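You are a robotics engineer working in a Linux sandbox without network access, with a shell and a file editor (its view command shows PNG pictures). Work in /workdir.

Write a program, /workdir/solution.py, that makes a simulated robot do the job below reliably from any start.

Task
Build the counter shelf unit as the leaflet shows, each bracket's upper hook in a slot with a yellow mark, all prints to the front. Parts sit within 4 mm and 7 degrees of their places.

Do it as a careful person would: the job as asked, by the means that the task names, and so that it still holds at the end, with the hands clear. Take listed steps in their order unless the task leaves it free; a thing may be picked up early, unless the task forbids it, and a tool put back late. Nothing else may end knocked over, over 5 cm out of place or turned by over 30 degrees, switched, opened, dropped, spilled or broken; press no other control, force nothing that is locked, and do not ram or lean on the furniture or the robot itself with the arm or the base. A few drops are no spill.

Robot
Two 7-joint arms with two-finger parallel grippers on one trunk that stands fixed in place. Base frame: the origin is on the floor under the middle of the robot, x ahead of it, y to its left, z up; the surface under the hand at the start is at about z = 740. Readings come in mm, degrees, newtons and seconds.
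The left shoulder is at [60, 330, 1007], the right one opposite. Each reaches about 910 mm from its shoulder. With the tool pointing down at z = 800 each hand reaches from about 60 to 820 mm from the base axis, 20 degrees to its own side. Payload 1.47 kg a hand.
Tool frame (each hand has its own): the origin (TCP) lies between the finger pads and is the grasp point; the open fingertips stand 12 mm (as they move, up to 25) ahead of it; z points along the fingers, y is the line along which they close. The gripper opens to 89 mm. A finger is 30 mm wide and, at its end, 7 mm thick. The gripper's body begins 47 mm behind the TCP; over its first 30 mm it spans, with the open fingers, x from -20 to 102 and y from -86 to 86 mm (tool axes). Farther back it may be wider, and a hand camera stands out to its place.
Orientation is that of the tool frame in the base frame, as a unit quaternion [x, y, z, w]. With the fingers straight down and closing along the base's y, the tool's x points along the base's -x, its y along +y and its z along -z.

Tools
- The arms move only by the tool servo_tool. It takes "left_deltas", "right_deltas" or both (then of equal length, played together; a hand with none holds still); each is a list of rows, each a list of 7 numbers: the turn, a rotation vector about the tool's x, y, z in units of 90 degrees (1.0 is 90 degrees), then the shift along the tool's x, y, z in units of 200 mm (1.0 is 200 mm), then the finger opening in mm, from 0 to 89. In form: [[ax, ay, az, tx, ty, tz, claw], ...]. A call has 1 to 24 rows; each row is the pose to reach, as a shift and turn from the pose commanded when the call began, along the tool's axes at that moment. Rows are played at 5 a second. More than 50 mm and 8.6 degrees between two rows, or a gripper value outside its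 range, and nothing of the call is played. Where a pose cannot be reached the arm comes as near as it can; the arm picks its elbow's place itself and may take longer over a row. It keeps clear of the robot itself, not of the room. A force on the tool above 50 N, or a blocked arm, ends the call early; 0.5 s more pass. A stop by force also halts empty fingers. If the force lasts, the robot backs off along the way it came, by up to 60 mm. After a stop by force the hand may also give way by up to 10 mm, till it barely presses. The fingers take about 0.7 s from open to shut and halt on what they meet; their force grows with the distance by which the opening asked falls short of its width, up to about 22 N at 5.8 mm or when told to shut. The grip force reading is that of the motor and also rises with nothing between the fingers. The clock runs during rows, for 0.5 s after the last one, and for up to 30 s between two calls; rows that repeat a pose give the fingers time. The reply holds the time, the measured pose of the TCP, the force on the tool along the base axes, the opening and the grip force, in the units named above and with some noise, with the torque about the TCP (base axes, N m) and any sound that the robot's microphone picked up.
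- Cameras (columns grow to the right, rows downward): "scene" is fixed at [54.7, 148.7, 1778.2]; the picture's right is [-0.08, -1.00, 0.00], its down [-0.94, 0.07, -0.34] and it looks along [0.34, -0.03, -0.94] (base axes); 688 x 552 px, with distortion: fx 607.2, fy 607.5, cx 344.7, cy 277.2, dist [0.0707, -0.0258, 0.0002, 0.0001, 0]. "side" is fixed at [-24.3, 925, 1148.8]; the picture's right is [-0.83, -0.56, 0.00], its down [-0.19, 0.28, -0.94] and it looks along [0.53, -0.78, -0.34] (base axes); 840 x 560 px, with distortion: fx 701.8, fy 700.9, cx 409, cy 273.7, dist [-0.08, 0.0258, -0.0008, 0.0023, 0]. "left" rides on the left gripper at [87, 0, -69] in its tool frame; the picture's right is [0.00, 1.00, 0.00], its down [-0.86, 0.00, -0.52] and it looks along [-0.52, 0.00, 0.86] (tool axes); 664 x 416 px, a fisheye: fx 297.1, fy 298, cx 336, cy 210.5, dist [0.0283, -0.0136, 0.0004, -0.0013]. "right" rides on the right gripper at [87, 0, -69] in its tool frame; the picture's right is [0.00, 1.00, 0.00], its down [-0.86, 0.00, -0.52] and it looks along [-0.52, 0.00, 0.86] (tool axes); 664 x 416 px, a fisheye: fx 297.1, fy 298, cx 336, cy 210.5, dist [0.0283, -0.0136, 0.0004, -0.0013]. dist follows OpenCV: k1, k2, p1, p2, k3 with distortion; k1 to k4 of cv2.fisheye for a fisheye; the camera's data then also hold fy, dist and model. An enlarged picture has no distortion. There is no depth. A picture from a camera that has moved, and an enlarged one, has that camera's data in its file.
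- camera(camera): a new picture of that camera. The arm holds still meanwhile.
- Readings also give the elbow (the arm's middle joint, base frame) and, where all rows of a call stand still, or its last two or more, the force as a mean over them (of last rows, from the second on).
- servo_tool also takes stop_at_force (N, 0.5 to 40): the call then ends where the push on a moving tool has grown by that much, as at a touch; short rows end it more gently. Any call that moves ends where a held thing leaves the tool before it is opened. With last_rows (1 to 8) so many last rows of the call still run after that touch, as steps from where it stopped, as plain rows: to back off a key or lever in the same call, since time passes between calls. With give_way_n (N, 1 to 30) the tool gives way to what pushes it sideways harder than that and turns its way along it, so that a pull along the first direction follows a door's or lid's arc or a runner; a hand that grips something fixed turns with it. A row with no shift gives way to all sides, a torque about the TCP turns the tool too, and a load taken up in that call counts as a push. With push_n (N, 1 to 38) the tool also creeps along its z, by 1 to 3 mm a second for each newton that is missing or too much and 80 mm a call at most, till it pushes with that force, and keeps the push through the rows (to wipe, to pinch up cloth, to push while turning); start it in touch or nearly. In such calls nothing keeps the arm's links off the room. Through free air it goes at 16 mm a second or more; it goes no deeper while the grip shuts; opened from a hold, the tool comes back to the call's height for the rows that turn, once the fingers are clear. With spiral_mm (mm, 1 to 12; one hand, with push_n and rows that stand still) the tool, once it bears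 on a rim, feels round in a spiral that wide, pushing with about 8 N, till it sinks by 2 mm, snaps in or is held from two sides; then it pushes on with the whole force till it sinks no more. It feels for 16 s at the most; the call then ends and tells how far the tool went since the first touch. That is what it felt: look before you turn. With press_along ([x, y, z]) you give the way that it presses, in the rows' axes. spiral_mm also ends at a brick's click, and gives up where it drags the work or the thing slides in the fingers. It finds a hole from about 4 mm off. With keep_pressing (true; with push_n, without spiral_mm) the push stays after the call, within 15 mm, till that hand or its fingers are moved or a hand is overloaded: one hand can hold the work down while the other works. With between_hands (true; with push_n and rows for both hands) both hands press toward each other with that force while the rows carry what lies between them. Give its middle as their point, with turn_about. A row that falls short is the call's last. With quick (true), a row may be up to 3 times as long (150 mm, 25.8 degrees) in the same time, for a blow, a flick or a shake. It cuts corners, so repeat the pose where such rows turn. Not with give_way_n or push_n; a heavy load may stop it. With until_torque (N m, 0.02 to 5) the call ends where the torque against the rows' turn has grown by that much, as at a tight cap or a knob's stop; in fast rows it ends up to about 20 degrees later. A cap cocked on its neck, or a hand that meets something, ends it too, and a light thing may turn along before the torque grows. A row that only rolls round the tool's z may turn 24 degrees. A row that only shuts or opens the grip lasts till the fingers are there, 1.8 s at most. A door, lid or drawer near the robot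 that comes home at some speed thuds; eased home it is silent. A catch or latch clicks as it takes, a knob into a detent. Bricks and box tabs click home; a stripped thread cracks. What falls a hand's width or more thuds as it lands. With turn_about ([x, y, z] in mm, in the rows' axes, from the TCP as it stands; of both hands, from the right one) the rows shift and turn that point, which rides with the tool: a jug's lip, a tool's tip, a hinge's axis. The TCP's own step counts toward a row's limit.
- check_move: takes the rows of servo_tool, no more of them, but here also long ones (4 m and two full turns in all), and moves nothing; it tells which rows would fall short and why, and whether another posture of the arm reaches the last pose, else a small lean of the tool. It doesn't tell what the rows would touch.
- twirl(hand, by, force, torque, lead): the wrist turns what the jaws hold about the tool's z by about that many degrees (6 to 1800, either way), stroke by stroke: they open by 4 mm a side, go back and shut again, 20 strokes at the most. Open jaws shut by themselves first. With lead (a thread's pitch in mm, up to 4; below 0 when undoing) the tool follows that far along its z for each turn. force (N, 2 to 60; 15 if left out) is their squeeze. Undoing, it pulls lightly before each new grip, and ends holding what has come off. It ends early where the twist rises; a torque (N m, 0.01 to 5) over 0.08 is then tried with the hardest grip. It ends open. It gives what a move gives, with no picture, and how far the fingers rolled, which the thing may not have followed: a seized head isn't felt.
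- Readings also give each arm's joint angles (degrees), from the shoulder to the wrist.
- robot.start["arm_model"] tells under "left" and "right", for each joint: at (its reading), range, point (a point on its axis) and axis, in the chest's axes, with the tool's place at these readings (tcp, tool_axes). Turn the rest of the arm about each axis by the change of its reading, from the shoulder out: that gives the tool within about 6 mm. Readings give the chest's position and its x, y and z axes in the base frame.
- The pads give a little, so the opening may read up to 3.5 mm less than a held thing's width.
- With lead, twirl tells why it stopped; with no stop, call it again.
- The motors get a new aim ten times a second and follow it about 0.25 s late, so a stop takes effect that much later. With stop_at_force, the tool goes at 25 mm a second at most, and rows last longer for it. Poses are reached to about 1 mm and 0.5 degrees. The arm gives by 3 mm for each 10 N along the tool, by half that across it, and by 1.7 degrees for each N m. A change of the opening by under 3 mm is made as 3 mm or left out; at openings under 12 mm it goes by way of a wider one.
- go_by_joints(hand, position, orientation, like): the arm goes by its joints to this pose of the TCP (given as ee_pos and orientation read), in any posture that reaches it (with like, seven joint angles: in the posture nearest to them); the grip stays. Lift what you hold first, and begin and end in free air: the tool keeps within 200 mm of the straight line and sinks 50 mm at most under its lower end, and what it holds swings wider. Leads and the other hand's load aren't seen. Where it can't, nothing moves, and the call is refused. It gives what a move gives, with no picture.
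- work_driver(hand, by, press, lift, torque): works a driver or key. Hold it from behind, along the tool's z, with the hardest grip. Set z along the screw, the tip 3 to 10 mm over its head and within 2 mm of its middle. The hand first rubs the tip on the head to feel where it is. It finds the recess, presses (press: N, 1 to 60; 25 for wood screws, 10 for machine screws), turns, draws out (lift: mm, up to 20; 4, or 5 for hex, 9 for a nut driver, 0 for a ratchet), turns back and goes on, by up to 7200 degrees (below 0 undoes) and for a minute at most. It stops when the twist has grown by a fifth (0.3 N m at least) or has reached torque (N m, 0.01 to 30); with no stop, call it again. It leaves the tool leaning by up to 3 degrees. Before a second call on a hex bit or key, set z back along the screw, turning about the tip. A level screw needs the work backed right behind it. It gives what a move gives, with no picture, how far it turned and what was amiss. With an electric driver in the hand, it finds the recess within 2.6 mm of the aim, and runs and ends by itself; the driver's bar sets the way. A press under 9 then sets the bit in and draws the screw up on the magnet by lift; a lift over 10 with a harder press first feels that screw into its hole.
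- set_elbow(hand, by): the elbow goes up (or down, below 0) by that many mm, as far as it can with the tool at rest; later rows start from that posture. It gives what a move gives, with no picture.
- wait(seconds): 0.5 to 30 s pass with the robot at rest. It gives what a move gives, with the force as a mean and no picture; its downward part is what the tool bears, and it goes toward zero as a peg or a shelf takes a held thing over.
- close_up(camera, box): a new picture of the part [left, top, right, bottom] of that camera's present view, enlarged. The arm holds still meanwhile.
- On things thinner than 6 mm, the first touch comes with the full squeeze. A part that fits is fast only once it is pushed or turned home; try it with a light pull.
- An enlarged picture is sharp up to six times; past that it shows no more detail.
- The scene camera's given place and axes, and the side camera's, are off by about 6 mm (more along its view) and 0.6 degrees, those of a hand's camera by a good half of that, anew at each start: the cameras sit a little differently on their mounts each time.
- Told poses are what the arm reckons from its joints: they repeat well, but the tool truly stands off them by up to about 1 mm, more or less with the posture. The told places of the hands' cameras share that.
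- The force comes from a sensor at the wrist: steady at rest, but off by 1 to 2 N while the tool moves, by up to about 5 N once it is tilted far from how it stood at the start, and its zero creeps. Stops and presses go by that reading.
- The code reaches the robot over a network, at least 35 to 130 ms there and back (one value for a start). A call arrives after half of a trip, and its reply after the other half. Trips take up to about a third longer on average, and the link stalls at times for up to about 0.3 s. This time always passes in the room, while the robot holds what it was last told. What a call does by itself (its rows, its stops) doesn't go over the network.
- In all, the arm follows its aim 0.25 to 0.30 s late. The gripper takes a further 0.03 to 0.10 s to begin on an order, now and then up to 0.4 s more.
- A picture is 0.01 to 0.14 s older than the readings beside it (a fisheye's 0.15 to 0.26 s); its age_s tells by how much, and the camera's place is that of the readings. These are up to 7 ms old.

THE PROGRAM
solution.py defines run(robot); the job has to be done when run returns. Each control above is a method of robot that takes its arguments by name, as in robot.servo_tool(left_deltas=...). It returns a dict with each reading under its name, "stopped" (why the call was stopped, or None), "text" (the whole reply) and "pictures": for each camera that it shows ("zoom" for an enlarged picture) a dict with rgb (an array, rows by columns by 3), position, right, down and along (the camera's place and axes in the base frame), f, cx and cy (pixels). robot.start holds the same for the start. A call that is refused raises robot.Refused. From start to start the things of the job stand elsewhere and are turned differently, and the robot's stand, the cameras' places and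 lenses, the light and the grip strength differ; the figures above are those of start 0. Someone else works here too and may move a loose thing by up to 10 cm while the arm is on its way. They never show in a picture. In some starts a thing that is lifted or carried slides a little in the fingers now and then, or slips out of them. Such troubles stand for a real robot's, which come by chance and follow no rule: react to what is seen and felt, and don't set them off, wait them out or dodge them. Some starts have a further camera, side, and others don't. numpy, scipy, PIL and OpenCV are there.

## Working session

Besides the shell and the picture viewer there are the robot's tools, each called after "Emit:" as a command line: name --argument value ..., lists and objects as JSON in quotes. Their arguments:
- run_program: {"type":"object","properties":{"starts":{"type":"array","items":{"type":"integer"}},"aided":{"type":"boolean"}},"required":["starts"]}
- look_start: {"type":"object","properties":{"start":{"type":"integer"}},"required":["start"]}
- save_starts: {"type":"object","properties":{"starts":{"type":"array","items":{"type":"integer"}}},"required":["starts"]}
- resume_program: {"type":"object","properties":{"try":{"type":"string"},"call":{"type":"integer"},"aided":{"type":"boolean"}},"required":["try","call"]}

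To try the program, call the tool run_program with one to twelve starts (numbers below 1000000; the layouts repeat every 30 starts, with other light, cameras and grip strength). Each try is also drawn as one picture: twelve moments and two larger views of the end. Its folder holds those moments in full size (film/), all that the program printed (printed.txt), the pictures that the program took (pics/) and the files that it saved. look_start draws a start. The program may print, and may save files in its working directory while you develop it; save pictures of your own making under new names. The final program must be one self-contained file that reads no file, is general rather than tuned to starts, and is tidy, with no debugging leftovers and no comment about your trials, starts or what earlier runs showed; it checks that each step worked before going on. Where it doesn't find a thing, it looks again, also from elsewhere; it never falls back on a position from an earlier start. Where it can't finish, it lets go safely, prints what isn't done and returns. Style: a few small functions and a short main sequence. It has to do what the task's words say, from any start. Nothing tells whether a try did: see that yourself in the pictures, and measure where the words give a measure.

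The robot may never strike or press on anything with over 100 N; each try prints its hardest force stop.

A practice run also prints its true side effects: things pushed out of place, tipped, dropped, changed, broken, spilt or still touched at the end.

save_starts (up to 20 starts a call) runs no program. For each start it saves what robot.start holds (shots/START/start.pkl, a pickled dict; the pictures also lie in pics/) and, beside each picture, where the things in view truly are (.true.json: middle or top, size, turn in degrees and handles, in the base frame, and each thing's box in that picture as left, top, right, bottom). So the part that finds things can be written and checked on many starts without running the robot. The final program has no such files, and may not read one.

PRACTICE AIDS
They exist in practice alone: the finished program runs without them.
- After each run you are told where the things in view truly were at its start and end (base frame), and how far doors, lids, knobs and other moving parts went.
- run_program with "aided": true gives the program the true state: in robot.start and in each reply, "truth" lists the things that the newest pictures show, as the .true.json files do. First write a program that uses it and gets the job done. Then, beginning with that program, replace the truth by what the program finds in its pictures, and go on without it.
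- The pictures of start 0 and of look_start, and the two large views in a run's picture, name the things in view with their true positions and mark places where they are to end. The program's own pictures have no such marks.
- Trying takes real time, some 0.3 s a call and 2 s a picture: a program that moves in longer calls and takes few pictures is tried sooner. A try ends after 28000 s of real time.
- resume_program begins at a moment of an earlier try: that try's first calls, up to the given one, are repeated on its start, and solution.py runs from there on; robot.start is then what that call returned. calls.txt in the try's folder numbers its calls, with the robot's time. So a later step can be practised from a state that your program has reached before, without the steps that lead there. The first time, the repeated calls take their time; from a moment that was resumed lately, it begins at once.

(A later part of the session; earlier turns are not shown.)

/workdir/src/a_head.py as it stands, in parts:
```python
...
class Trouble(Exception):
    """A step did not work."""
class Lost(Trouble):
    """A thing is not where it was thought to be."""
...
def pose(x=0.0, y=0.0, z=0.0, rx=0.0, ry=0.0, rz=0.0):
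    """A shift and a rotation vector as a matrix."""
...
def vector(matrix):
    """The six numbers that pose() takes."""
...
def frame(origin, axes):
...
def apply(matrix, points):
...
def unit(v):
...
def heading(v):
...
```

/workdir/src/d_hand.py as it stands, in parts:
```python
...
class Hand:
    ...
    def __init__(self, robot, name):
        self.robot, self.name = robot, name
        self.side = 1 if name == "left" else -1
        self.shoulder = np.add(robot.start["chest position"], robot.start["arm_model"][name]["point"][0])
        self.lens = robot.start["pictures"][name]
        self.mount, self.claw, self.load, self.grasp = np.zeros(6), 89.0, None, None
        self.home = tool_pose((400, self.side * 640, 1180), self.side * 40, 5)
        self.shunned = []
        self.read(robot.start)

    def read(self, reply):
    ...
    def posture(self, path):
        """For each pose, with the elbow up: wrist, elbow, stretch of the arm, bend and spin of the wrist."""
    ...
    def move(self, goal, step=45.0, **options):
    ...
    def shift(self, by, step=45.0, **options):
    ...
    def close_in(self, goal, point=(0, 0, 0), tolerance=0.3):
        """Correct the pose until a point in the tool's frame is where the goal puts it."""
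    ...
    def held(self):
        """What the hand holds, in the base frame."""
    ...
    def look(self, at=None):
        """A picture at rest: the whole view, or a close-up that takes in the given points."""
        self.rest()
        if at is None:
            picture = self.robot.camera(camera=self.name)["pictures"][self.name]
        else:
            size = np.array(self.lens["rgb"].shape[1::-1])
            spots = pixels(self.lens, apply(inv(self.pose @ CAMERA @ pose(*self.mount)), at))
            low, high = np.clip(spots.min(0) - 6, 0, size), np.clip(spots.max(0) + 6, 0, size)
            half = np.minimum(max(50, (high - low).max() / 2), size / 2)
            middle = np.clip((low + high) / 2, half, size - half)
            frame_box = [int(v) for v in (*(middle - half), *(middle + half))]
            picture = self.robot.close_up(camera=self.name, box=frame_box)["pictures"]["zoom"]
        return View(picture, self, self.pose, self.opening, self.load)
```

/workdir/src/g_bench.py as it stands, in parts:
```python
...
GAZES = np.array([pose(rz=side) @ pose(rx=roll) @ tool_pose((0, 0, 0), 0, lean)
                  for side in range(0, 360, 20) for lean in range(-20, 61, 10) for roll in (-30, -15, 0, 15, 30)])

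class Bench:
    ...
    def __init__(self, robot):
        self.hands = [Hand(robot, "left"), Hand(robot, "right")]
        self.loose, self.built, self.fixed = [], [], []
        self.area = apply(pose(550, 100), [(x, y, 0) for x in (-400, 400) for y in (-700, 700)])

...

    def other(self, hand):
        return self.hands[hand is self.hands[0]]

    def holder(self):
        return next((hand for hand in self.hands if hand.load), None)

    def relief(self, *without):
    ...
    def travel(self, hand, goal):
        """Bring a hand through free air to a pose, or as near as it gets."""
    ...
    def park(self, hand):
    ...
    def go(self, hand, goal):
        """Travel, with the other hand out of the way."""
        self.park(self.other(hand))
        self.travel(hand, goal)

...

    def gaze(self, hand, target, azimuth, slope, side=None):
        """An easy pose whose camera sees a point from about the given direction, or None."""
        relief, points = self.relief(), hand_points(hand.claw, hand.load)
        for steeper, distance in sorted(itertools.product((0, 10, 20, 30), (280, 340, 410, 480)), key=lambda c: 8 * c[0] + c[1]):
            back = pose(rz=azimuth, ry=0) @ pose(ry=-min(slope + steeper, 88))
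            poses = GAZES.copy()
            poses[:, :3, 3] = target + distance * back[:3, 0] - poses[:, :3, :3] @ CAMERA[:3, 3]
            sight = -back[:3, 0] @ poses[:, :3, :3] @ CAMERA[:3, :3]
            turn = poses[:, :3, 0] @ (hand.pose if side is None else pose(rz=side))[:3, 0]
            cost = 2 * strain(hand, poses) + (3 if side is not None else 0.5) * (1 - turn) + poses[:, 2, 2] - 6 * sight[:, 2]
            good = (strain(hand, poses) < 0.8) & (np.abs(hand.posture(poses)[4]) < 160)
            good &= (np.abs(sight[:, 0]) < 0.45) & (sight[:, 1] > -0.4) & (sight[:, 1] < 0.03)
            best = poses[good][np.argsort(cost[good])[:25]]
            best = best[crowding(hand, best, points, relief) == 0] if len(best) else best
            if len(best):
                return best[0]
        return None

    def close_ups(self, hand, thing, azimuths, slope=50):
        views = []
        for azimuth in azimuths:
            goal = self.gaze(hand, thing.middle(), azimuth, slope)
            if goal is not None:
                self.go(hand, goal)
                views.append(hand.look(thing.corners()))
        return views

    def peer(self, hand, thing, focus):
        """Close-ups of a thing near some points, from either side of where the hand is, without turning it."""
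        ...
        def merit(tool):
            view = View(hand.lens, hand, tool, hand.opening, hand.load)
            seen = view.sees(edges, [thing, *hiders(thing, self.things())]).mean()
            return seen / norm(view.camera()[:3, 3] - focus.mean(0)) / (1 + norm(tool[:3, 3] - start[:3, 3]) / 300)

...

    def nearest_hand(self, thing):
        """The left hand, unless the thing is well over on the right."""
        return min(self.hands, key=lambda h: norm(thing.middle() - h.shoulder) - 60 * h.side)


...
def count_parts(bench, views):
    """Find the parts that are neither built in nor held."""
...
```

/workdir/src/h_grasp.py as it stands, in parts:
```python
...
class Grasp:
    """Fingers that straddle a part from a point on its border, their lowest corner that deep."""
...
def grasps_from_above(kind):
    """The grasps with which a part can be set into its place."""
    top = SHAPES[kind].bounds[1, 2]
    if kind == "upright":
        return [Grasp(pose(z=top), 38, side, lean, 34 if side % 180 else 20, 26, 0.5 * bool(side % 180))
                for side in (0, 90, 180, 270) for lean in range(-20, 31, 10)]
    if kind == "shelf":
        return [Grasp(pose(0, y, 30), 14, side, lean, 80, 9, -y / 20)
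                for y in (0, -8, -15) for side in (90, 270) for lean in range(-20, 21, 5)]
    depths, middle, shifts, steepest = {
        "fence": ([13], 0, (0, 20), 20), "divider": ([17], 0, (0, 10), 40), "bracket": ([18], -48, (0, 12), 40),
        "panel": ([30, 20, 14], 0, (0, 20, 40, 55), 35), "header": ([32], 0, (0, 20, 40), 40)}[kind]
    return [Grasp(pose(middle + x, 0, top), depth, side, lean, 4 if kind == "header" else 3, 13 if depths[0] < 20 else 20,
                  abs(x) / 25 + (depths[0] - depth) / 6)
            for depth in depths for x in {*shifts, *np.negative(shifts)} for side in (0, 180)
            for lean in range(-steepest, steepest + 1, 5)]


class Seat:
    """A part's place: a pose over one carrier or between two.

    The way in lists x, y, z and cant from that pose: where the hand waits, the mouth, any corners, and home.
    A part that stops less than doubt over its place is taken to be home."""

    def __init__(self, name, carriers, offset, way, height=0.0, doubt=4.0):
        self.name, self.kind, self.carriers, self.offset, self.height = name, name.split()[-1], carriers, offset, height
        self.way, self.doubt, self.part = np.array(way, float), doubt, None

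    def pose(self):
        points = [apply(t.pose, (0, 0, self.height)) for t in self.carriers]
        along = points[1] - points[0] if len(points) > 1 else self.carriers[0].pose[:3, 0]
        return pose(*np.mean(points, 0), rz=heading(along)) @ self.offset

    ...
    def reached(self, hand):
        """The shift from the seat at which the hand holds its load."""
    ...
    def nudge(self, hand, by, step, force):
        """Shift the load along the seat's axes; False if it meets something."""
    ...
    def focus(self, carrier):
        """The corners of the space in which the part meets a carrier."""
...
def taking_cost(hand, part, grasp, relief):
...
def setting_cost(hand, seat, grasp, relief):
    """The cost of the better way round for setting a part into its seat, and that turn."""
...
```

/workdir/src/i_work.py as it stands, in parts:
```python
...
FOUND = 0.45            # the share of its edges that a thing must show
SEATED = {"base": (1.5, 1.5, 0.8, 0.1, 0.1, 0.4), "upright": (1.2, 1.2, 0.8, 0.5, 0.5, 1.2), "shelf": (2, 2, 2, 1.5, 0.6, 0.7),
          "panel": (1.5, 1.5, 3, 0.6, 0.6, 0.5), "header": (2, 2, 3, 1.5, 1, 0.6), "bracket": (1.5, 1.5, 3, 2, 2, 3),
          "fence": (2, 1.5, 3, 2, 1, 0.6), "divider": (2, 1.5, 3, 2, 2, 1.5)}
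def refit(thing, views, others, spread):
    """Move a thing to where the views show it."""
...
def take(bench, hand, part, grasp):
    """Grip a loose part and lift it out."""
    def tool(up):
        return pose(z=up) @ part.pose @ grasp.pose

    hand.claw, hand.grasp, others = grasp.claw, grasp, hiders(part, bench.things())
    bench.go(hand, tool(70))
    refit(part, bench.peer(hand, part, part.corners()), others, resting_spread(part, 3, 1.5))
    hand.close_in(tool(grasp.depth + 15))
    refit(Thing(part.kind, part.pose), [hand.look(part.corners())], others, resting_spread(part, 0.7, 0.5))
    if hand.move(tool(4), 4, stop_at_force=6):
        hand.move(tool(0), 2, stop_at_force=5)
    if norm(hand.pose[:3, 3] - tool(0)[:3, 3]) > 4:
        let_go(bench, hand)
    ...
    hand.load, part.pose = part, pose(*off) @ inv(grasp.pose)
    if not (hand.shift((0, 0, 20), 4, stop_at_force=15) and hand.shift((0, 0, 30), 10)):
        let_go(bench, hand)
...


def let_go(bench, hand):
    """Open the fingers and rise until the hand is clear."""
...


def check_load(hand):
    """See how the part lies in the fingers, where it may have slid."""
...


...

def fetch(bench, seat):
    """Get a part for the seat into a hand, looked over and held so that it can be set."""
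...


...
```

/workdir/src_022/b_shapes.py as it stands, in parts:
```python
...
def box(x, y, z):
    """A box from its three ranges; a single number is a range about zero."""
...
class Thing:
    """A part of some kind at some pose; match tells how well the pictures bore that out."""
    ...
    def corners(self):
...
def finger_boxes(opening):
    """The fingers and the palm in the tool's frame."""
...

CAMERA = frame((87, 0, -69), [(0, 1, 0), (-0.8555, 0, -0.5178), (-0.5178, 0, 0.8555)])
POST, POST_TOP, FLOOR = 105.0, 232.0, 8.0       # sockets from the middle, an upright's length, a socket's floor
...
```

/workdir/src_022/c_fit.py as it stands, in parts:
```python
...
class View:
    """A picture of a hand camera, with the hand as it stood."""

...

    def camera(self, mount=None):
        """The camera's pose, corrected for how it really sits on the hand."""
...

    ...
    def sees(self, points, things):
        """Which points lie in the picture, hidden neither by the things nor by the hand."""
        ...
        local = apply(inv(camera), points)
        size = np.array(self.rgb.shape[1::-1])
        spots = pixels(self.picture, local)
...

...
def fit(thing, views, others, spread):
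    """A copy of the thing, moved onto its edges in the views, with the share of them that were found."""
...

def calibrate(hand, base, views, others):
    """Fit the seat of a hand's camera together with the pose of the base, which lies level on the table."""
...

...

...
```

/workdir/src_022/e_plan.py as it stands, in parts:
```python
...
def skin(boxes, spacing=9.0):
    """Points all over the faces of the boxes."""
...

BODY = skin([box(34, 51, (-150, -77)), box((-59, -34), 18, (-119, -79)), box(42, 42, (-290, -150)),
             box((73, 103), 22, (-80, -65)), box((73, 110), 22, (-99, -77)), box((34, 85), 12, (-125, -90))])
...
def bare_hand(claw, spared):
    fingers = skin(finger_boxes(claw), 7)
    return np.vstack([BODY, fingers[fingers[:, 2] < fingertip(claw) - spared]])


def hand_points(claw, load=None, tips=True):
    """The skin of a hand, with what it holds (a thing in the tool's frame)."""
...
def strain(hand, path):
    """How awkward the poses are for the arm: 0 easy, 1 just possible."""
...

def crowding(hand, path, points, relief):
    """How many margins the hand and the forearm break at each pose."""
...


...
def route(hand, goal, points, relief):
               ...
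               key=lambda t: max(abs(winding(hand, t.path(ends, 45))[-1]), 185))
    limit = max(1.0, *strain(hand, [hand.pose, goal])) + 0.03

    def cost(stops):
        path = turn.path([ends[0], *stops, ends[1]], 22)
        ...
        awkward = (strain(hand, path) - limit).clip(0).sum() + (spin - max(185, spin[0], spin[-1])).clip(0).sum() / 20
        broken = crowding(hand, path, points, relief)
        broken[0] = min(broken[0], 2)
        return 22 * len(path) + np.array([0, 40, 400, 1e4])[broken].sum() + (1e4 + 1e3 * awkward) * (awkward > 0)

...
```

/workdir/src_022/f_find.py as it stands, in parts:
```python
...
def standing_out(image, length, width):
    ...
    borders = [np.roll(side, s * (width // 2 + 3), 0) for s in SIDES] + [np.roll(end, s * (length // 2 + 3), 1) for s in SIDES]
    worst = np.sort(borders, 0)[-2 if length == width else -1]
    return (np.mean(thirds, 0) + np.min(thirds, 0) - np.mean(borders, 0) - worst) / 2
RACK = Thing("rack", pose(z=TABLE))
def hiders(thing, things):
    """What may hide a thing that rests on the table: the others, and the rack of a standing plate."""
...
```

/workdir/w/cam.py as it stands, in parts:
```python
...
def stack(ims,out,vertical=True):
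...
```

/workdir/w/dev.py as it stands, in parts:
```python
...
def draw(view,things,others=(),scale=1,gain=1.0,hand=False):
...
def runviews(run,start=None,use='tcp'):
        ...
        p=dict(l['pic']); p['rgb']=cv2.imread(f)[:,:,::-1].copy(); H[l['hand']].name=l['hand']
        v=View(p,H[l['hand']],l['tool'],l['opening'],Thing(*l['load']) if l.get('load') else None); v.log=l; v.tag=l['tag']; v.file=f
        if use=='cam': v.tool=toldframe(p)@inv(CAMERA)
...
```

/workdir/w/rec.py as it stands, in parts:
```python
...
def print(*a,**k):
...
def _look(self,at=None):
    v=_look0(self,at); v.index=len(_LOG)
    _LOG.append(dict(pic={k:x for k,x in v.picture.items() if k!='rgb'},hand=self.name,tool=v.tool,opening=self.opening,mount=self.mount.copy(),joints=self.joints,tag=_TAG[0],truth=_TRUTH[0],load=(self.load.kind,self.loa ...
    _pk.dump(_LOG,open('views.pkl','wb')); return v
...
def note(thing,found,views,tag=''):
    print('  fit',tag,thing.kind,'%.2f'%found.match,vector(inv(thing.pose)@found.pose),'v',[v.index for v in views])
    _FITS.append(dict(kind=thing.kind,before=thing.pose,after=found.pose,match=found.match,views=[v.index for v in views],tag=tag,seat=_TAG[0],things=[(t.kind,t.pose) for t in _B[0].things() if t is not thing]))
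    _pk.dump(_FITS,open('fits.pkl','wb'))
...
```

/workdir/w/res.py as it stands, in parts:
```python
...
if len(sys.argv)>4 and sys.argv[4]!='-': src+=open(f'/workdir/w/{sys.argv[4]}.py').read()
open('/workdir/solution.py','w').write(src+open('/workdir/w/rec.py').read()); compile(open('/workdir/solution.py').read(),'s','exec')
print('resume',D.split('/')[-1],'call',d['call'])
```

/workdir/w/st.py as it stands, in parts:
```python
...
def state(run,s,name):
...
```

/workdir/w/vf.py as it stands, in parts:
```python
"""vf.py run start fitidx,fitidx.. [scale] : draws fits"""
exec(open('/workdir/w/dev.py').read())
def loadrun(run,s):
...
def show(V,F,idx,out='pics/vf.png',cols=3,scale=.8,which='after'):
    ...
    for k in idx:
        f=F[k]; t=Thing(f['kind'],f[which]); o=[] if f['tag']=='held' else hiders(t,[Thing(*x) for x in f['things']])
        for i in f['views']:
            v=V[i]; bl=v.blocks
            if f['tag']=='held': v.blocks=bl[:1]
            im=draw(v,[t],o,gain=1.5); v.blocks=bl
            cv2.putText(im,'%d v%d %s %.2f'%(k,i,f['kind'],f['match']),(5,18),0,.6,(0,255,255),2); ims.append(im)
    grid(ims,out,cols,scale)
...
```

View /workdir/pics/vf.png

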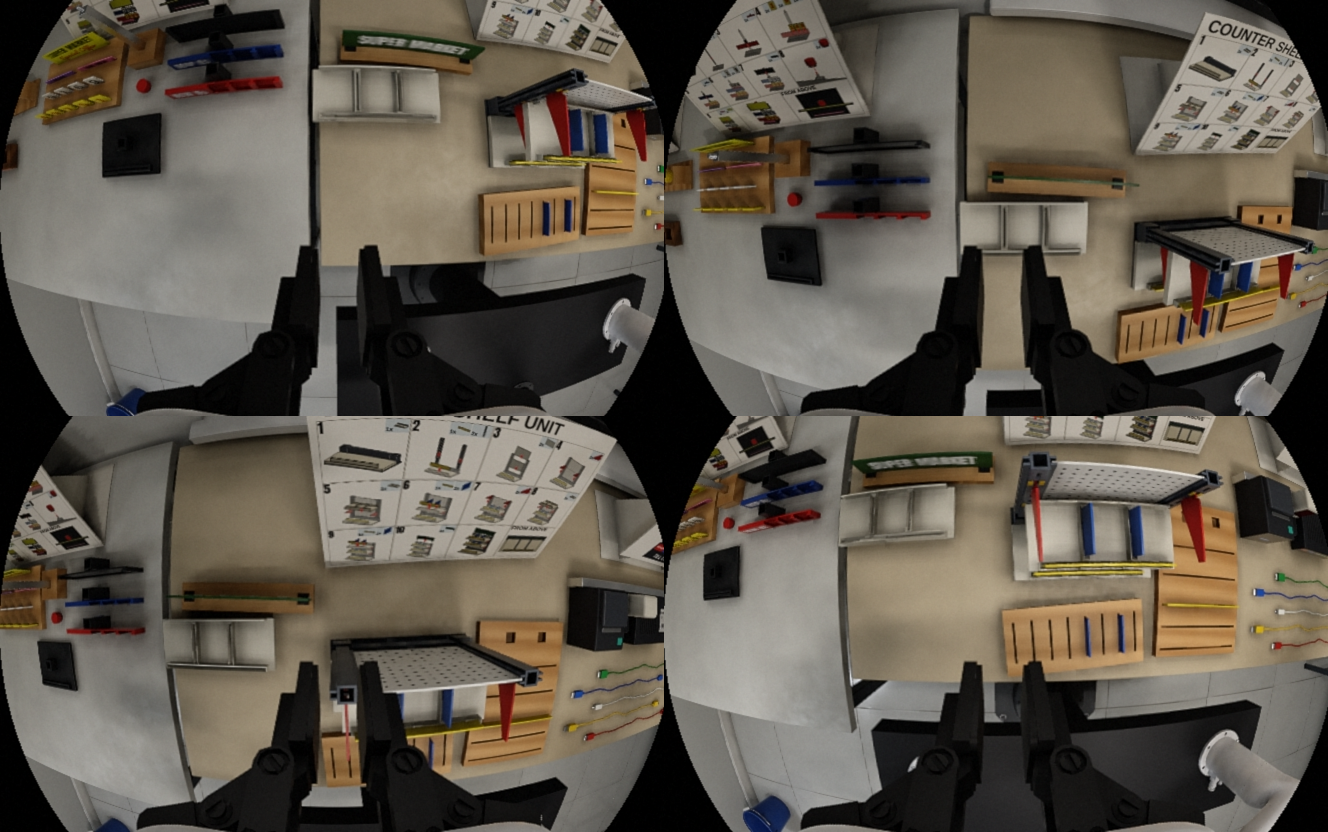

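```bash
cd /workdir && cat > /tmp/a.py <<'E'
exec(open('/workdir/w/st.py').read())
b,seat=state(23,66,'left_upright')
print(vector(b.fixed[0].pose), [vector(t.pose) for t in b.loose if t.kind=='upright'], vector(b.built[0].pose), [h.shoulder for h in b.hands])
G=[Grasp(pose(z=232), 38, side, lean, 34 if side % 180 else 20, 26) for side in (0,90,180,270) for lean in range(-60,61,10)]
names=[(side,lean) for side in (0,90,180,270) for lean in range(-60,61,10)]
for h in b.hands:
    r=b.relief(); print(h.name,'set',[(n,round(c[0],1)) for n,g in zip(names,G) for c in [setting_cost(h,seat,g,r)] if c[0]<np.inf])
    for t in b.loose:
        if t.kind=='upright':
            r=b.relief(t); print('  take',[(n,round(c,1)) for n,g in zip(names,G) for c in [taking_cost(h,t,g,r)] if c<np.inf])
E
python3 /tmp/a.py | sed 's/np.float64//g; s/, /,/g' | cut -c1-900
```

```text
[784.14 152.82 739.62  -0.08   0.26 -87.33] [array([708.25,-74.06,739.56, -0.17,  0.  , 80.59]),array([741.25, 21.14,739.41, -0.3 , -0.02, 98.98])] [649.81 160.5  739.31  -0.04  -0.01 -93.89] [array([  60.2, 330.2,1007. ]),array([  60.2,-329.8,1007. ])]
left set [((0,-60),(0.8)),((0,-50),(0.7)),((0,-40),(0.5)),((0,-30),(0.4)),((0,-20),(0.3)),((0,-10),(0.2)),((0,0),(0.2)),((0,10),(0.2)),((0,20),(0.2)),((0,30),(0.2)),((0,40),(0.2)),((0,50),(0.2)),((0,60),(0.2)),((90,-10),(2.9)),((90,0),(0.2)),((90,10),(0.0)),((90,20),(0.0)),((90,30),(2.2)),((180,-60),(0.2)),((180,-50),(0.2)),((180,-40),(0.2)),((180,-30),(0.2)),((180,-20),(0.2)),((180,-10),(0.2)),((180,0),(0.2)),((180,10),(0.2)),((180,20),(0.3)),((180,30),(0.4)),((180,40),(0.5)),((180,50),(0.7)),((180,60),(0.8)),((270,-30),(3.1)),((270,-20),(0.9)),((270,-10),(0.9)),((270,0),(1.1)),((270,10),(3.8))]
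  take [((90,-60),(2.5)),((90,-50),(2.8)),((90,-40),(0.9)),((90,-30),(0.7)),((270,30),(0.7)),((270,40),(0.9)),((270,50),(2.8)),((270,60),(2.5))]
  take [((0,-60),(0.3)),((0,-50),(0.8)),((0,-40),(1.8)),((90,-60),(1.8)),((90,-50),(1.9)),((90,-40),(1.6)),((90,-30),(0.8)),((180,40),(1.8)),((180,50),(0.8)),((180,60),(0.3)),((270,30),(0.8)),((270,40),(1.6)),((270,50),(1.9)),((270,60),(1.8))]
right set [((0,-60),(2.5)),((180,60),(2.5))]
  take [((0,20),(2.0)),((0,30),(0.7)),((0,40),(0.2)),((0,50),(0.0)),((0,60),(0.0)),((90,-60),(0.4)),((90,-50),(0.9)),((90,-40),(0.5)),((90,-30),(0.0)),((90,-20),(0.3)),((90,-10),(2.8)),((180,-50),(0.2)),((180,-40),(0.2)),((180,-30),(0.7)),((180,-20),(2.0)),((270,10),(2.8)),((270,20),(0.3)),((270,30),(0.0)),((270,40),(0.5)),((270,50),(0.9)),((270,60),(0.4))]
  take [((90,-40),(3.0)),((90,-30),(0.9)),((270,30),(0.8)),((270,40),(3.0))]
```

```bash
cd /workdir && python3 - <<'E'
def sub(path, old, new, count=1):
    s=open(path).read(); assert old in s, (path, old[:60]); open(path,'w').write(s.replace(old,new,count))
def between(path,a,b,new):
    s=open(path).read(); i=s.index(a); j=s.index(b,i) if b else len(s); open(path,'w').write(s[:i]+new+s[j:])

# shapes: the gripper's body as boxes
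sub('src/b_shapes.py','''CAMERA = frame(''','''BODY = np.array([box(34, 51, (-150, -77)), box((-59, -34), 18, (-119, -79)), box(42, 42, (-290, -150)),
                 box((73, 103), 22, (-80, -65)), box((73, 110), 22, (-99, -77)), box((34, 85), 12, (-125, -90))])
CAMERA = frame(''')
between('src/e_plan.py','BODY = skin(','LIMB =','')
sub('src/e_plan.py','np.vstack([BODY, fingers','np.vstack([skin(BODY), fingers')

# views know what hides
between('src/c_fit.py','    """A picture of a hand camera, with the hand as it stood."""','    def camera(','''    """A picture of a hand camera.  Blocks are the poses and boxes of whatever the hands put in its way."""

    def __init__(self, picture, hand, tool, blocks):
        self.picture, self.hand, self.tool, self.blocks = picture, hand, tool, blocks

    @functools.cached_property
    def rgb(self):
        return cv2.GaussianBlur(self.picture["rgb"].astype(np.float32), (0, 0), 0.7)

''')
sub('src/c_fit.py','size = np.array(self.rgb.shape[1::-1])','size = np.array(self.picture["rgb"].shape[1::-1])')
sub('src/c_fit.py','''def calibrate(''','''def locate(thing, views, others, spread):
    """Fit a thing where it is expected, or much farther off if the views clearly say so."""
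    near, far = (fit(thing, views, others, np.multiply(spread, k)) for k in (1, 5))
    return far if far.match > near.match + 0.06 else near


def calibrate(''')
sub('src/d_hand.py','''        return View(picture, self, self.pose, self.opening, self.load)
''','''        return self.view(self.pose, picture)

    def view(self, tool, picture=None):
        """The view from a pose, past the hand's own fingers and load and past the other hand."""
        blocks = [(tool, finger_boxes(self.opening))] + ([(tool @ self.load.pose, self.load.shape.boxes)] if self.load else [])
        blocks.append((self.mate.pose, np.vstack([BODY, finger_boxes(self.mate.opening)])))
        return View(picture or self.lens, self, tool, blocks)
''')
sub('src/d_hand.py','''        self.shunned = []
''','''        self.mate, self.shunned = None, []
''')
sub('src/g_bench.py','''        self.loose, self.built, self.fixed = [], [], []
''','''        self.hands[0].mate, self.hands[1].mate = self.hands[::-1]
        self.loose, self.built, self.fixed = [], [], []
''')
between('src/g_bench.py','    def other(self','    def holder(','')
sub('src/g_bench.py','self.park(self.other(hand))','self.park(hand.mate)')
sub('src/g_bench.py','view = View(hand.lens, hand, tool, hand.opening, hand.load)','view = hand.view(tool)')

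# gap between the arms
sub('src/e_plan.py','''def crowding(hand, path''','''def skeleton(hand, path):
    """For each pose, points along the arm from the shoulder to the fingers."""
    path = np.reshape(path, (-1, 4, 4))
    wrist, elbow = hand.posture(path)[:2]
    joints = np.stack([0 * wrist + hand.shoulder, elbow, wrist, path[:, :3, 3] - 247 * path[:, :3, 2], path[:, :3, 3]], 1)
    return np.concatenate([joints[:, 1:] + share * (joints[:, :-1] - joints[:, 1:]) for share in (0, 0.25, 0.5, 0.75)], 1)


def arm_gap(hand, path, mate_path):
    """For each pose, how near the arm comes to the other arm at any of that one's poses."""
    return norm(skeleton(hand, path)[:, :, None] - skeleton(hand.mate, mate_path).reshape(-1, 3), axis=-1).min((1, 2))


def crowding(hand, path''')
sub('src/e_plan.py','''    limit = max(1.0, *strain(hand, [hand.pose, goal])) + 0.03
''','''    limit = max(1.0, *strain(hand, [hand.pose, goal])) + 0.03
    berth = min(220, *arm_gap(hand, [hand.pose, goal], hand.mate.pose)) - 5
''')
sub('src/e_plan.py','''        broken = crowding(hand, path, points, relief)
        broken[0]''','''        awkward += (berth - arm_gap(hand, path, hand.mate.pose)).clip(0).sum() / 50
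        broken = crowding(hand, path, points, relief)
        broken[0]''')

between('src/g_bench.py','    def gaze(','    def close_ups(','''    def gaze(self, hand, target, azimuth, slope, side=None, mate_path=None):
        """An easy pose whose camera sees a point from about the given direction, or None."""
        relief, points = self.relief(), hand_points(hand.claw, hand.load)
        for steeper, distance in sorted(itertools.product((0, 10, 20, 30), (280, 340, 410, 480)), key=lambda c: 8 * c[0] + c[1]):
            back = (pose(rz=azimuth) @ pose(ry=-min(slope + steeper, 88)))[:3, 0]
            sight = -back @ GAZES[:, :3, :3] @ CAMERA[:3, :3]
            framed = (np.abs(sight[:, 0]) < 0.45) & (sight[:, 1] > -0.4) & (sight[:, 1] < 0.03) & (sight[:, 2] > 0)
            poses, sight = GAZES[framed], sight[framed]
            poses[:, :3, 3] = target + distance * back - poses[:, :3, :3] @ CAMERA[:3, 3]
            turn, effort = poses[:, :3, 0] @ (hand.pose if side is None else pose(rz=side))[:3, 0], strain(hand, poses)
            cost = 2 * effort + (3 if side is not None else 0.5) * (1 - turn) + poses[:, 2, 2] - 6 * sight[:, 2]
            good = (effort < 0.8) & (np.abs(hand.posture(poses)[4]) < 160)
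            good &= arm_gap(hand, poses, hand.mate.home if mate_path is None else mate_path) > 240
            best = poses[good][np.argsort(cost[good])[:25]]
            best = best[crowding(hand, best, points, relief) == 0] if len(best) else best
            if len(best):
                return best[0]
        return None

''')
sub('src/g_bench.py','for lean in range(-20, 61, 10)','for lean in range(-40, 71, 10)')
sub('src/g_bench.py','''    def nearest_hand(''','''    def post_watcher(self, hand, path):
        """Bring the other hand to where it sees, from the side of one finger, what a hand holds along a path."""
        watcher, loads = hand.mate, [Thing(hand.load.kind, tool @ hand.load.pose) for tool in path]
        target = np.mean([load.middle() for load in loads], 0)

        def merit(tool):
            view = watcher.view(tool)
            seen = [view.sees(apply(load.pose, load.shape.edges[::5, 0]), [load, *self.things()]).mean() for load in loads]
            ray = view.camera()[:3, 3] - target
            return np.mean(seen) * (0.3 + abs(unit(ray) @ hand.pose[:3, 1])) / np.sqrt(norm(ray))

        azimuths = heading(hand.pose[:3, 1]) + np.array([-65, -45, -22, 0, 22, 45, 65])
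        poses = [self.gaze(watcher, target, azimuth, 30, mate_path=path) for azimuth in (*azimuths, *azimuths + 180)]
        poses = [tool for tool in poses if tool is not None]
        if poses:
            self.travel(watcher, max(poses, key=merit))

    def nearest_hand(''')

# grasps
sub('src/h_grasp.py','''Grasp(pose(z=top), 38, side, lean, 34 if side % 180 else 20, 26, 0.5 * bool(side % 180))
                for side in (0, 90, 180, 270) for lean in range(-20, 31, 10)]''','''Grasp(pose(z=top), 48, side, lean, 34 if side % 180 else 20, 26, 0.5 * bool(side % 180))
                for side in (0, 90, 180, 270) for lean in range(-30, 61, 10)]''')
sub('src/h_grasp.py','''"divider": ([17], 0, (0, 10), 40), "bracket": ([18], -48, (0, 12), 40),
        "panel": ([30, 20, 14], 0, (0, 20, 40, 55), 35), "header": ([32], 0, (0, 20, 40), 40)}[kind]''','''"divider": ([19], 0, (0, 10), 40), "bracket": ([20], -48, (0, 12), 40),
        "panel": ([38, 29, 20, 14], 0, (0, 20, 40, 55), 35), "header": ([38], 0, (0, 20, 40), 40)}[kind]''')
sub('src/h_grasp.py','13 if depths[0] < 20 else 20','13 if depths[0] < 25 else 20')
sub('src/h_grasp.py','''and home.
    A part that stops less than doubt over its place is taken to be home."""

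    def __init__(self, name, carriers, offset, way, height=0.0, doubt=4.0):''','''and home."""

    def __init__(self, name, carriers, offset, way, height=0.0):''')
sub('src/h_grasp.py','self.way, self.doubt, self.part = np.array(way, float), doubt, None','self.way, self.part = np.array(way, float), None')
import re
s=open('src/j_job.py').read(); s=re.sub(r', doubt=\d+','',s); open('src/j_job.py','w').write(s)

# guesser
sub('src/f_find.py','worst = np.sort(borders, 0)[-2 if length == width else -1]','worst = np.sort(borders, 0)[-2 if width > 6 else -1]')

between('src/i_work.py','''    if not (hand.shift((0, 0, 20), 4''','def let_go(','''    rises = [pose(z=up) @ hand.pose for up in range(50, 260, 15)]
    load = apply(part.pose, skin(part.shape.boxes))
    clear = rises[np.argmax(crowding(hand, rises, load, bench.relief()) < 3)]
    if not hand.move(clear, 4, stop_at_force=12):
        let_go(bench, hand)
        raise Lost(f"the {part.kind} did not come along")


''')
between('src/i_work.py','def check_load(','def fetch(','''def watch(bench, hand, seat):
    """See with the other hand how the part lies in the fingers, against its carriers; whether it has slid or turned."""
    part, things = hand.held()[0], bench.things()
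    view = hand.mate.look(np.vstack([part.corners(), *map(seat.focus, seat.carriers)]))
    fits = [fit(c, [view], [part, *hiders(c, things)], (2, 2, 2, 0.05, 0.05, 0.05)) for c in seat.carriers]
    for c, found in zip(seat.carriers, fits):  #D
        note(c, found, [view], "ref")  #D
    errors = [found.middle() - c.middle() for c, found in zip(seat.carriers, fits) if found.match > FOUND]
    view.tool = pose(*-np.sum(errors, 0) / len(errors)) @ view.tool if errors else view.tool
    pinched = np.abs(hand.load.pose[1, :3]) > 0.7
    found = locate(part, [view], things, np.r_[np.where(pinched, 0.03, 1.6), np.where(pinched, 0.9, 0.02)])
    note(part, found, [view], "held")  #D
    moved = found.match > FOUND and norm(found.corners() - part.corners(), axis=1).max() > 1.6
    if moved:
        hand.load.pose = inv(hand.pose) @ found.pose
    return moved


def line_up(hand, seat, turn):
    """Close in on the mouth of a seat in short steps, each of which takes out some of the sideways error."""
    mouth, out = seat.way[1, :3], unit(seat.way[0, :3] - seat.way[1, :3])
    hand.close_in(seat.tool(hand.load.pose, seat.way[1] + np.r_[14 * out, 0], turn), hand.load.pose[:3, 3])
    for gap in (10, 7, 4.5, 2, 0):
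        off = mouth + gap * out - seat.reached(hand)
        if not seat.nudge(hand, 0.45 * off + 0.55 * (off @ out) * out, 1.5, 2.5):
            break
    print("   at", seat.reached(hand))  #D


def advance(hand, seat, last, stop):
    """Bring the load along one leg of a seat's way.  Where it meets a rim, tap round for the gap."""
    def left():
        return (stop[:3] - seat.reached(hand)) @ way

    way = unit(stop[:3] - last[:3])
    across, least, taps = np.linalg.svd(way[None])[2][1:], np.inf, 0
    while left() > 0 and taps < 8:
        if seat.nudge(hand, way * min(left(), 13), 1.0, 2.5) and left() > 1.5:
            seat.nudge(hand, way * left(), 4 if left() > 40 else 1.5, 5)
        print("  felt", stop, "at", seat.reached(hand), hand.force)  #D
        if left() < 3.5 - min(stop[2], 0):
            break
        if left() < least - 2.5:
            least, middle, taps = left(), seat.reached(hand), 0
        taps += 1
        aside = 0.8 * taps ** 0.5 * np.array([np.cos(2.4 * taps), np.sin(2.4 * taps)])
        seat.nudge(hand, -2 * way, 2, 7)
        seat.nudge(hand, (aside + across @ (middle - seat.reached(hand))) @ across, 2, 4)
    return taps < 8


def feel_in(hand, seat):
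    """Follow the seat's way in by touch, as far as the load goes."""
    for last, stop in zip(seat.way[1:], seat.way[2:]):
        if stop[3] != last[3]:
            pivot = seat.pose() @ pose(*seat.reached(hand))
            hand.move(pivot @ pose(ry=stop[3] - last[3]) @ inv(pivot) @ hand.pose, stop_at_force=7)
        if not advance(hand, seat, last, stop):
            break


def draw_out(hand, seat):
    for last, stop in zip(seat.way[::-1], seat.way[-2::-1]):
        advance(hand, seat, last, stop)


def put(bench, hand, seat):
    """Set what the hand holds into its seat, and let go only once it is seen to be home."""
    turn = setting_cost(hand, seat, hand.grasp, bench.relief())[1]
    bench.go(hand, seat.tool(hand.load.pose, seat.way[0], turn))
    for carrier in seat.carriers:
        refit(carrier, bench.peer(hand, carrier, seat.focus(carrier)), hiders(carrier, bench.things()), SEATED[carrier.kind])
    bench.post_watcher(hand, [seat.tool(hand.load.pose, stop, turn) for stop in seat.way[[0, 1, -1]]])
    for _ in range(4):
        watch(bench, hand, seat)
        line_up(hand, seat, turn)
        if not watch(bench, hand, seat):
            feel_in(hand, seat)
            watch(bench, hand, seat)
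            if np.all(np.abs(seat.reached(hand)) < (4, 4, 3.5)):
                break
        draw_out(hand, seat)
    else:
        raise Trouble(f"the {seat.name} does not go in")
    part, part.pose = hand.load, seat.pose()
    bench.built.append(part)
    let_go(bench, hand)
    bench.park(hand.mate)
    verify(bench, hand, seat, part)


def verify(bench, hand, seat, part):
    """Look at a part that was set.  If it is not home, it counts as loose again."""
    views = bench.peer(hand, part, part.corners())
    found = locate(part, views, hiders(part, bench.things()), SEATED[part.kind])
    note(part, found, views, "seated")  #D
    off, part.pose = vector(inv(part.pose) @ found.pose), found.pose
    if found.match > FOUND and np.all(np.abs(off) < (6, 4, 4, 6, 4, 4)):
        seat.part = part
        return
    bench.loose.append(bench.built.pop())
    raise (Trouble if found.match > FOUND else Lost)(f"the {seat.name} is not in its place")


''')

# dev helpers
sub('w/dev.py',"v=View(p,H[l['hand']],l['tool'],l['opening'],Thing(*l['load']) if l.get('load') else None)","v=View(p,H[l['hand']],l['tool'],l.get('blocks') or [(l['tool'],finger_boxes(l['opening']))])")
sub('w/rec.py',"opening=self.opening,","opening=self.opening,blocks=list(v.blocks),mload=(self.mate.load.kind,self.mate.pose@self.mate.load.pose) if self.mate.load else None,")
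sub('w/rec.py',"views=[v.index for v in views],tag=tag,","views=[v.index for v in views],tools=[v.tool for v in views],tag=tag,")
sub('w/vf.py',"o=[] if f['tag']=='held' else hiders(t,[Thing(*x) for x in f['things']])","o=hiders(t,[Thing(*x) for x in f['things']]); o=[x for x in o if x is not RACK or f['tag']=='']")
sub('w/vf.py',"""            v=V[i]; bl=v.blocks
            if f['tag']=='held': v.blocks=bl[:1]
            im=draw(v,[t],o,gain=1.5); v.blocks=bl
""","""            v=V[i]; v.tool=f['tools'][f['views'].index(i)] if 'tools' in f else v.tool
            im=draw(v,[t],o,gain=1.5)
""")
E
cat > /tmp/a.py <<'E'
exec(open('/workdir/w/st.py').read())
import time
V,F=loadrun(23,68); b,seat=state(23,68,'upper_shelf')
k=[v for v in V if v.tag=='upper shelf']
for j in (0,10,20):
    t=time.time(); count_parts(b,k[j:j+10]); print([(t.kind,round(t.match,2),t.middle().round()) for t in b.loose],time.time()-t)
E
python3 /tmp/a.py | sed 's/array//g'
```

```text
[('shelf', 0.53, ([572., 390., 756.])), ('fence', 0.58, ([ 413., -196.,  761.])), ('divider', 0.55, ([361., -10., 763.])), ('divider', 0.53, ([357.,  53., 763.])), ('header', 0.62, ([656., 331., 783.]))] 18.791640996932983
[('shelf', 0.53, ([574., 391., 756.])), ('fence', 0.55, ([ 414., -199.,  761.])), ('divider', 0.51, ([357.,  53., 763.])), ('divider', 0.46, ([360.,  -9., 764.])), ('header', 0.58, ([657., 331., 782.]))] 18.760911226272583
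[('shelf', 0.53, ([573., 390., 756.])), ('fence', 0.58, ([ 413., -196.,  761.])), ('divider', 0.59, ([357.,  53., 764.])), ('divider', 0.53, ([362.,  -9., 763.])), ('header', 0.6, ([657., 331., 782.]))] 19.50565767288208
```

```bash
cd /workdir && ls && wc -l src/*
```

```text
b.sh
pics
runs
shots
solution.py
src
src_022
start0
w
   64 src/a_head.py
  139 src/b_shapes.py
  188 src/c_fit.py
  142 src/d_hand.py
  122 src/e_plan.py
  177 src/f_find.py
  181 src/g_bench.py
  103 src/h_grasp.py
  216 src/i_work.py
   45 src/j_job.py
 1377 total
```

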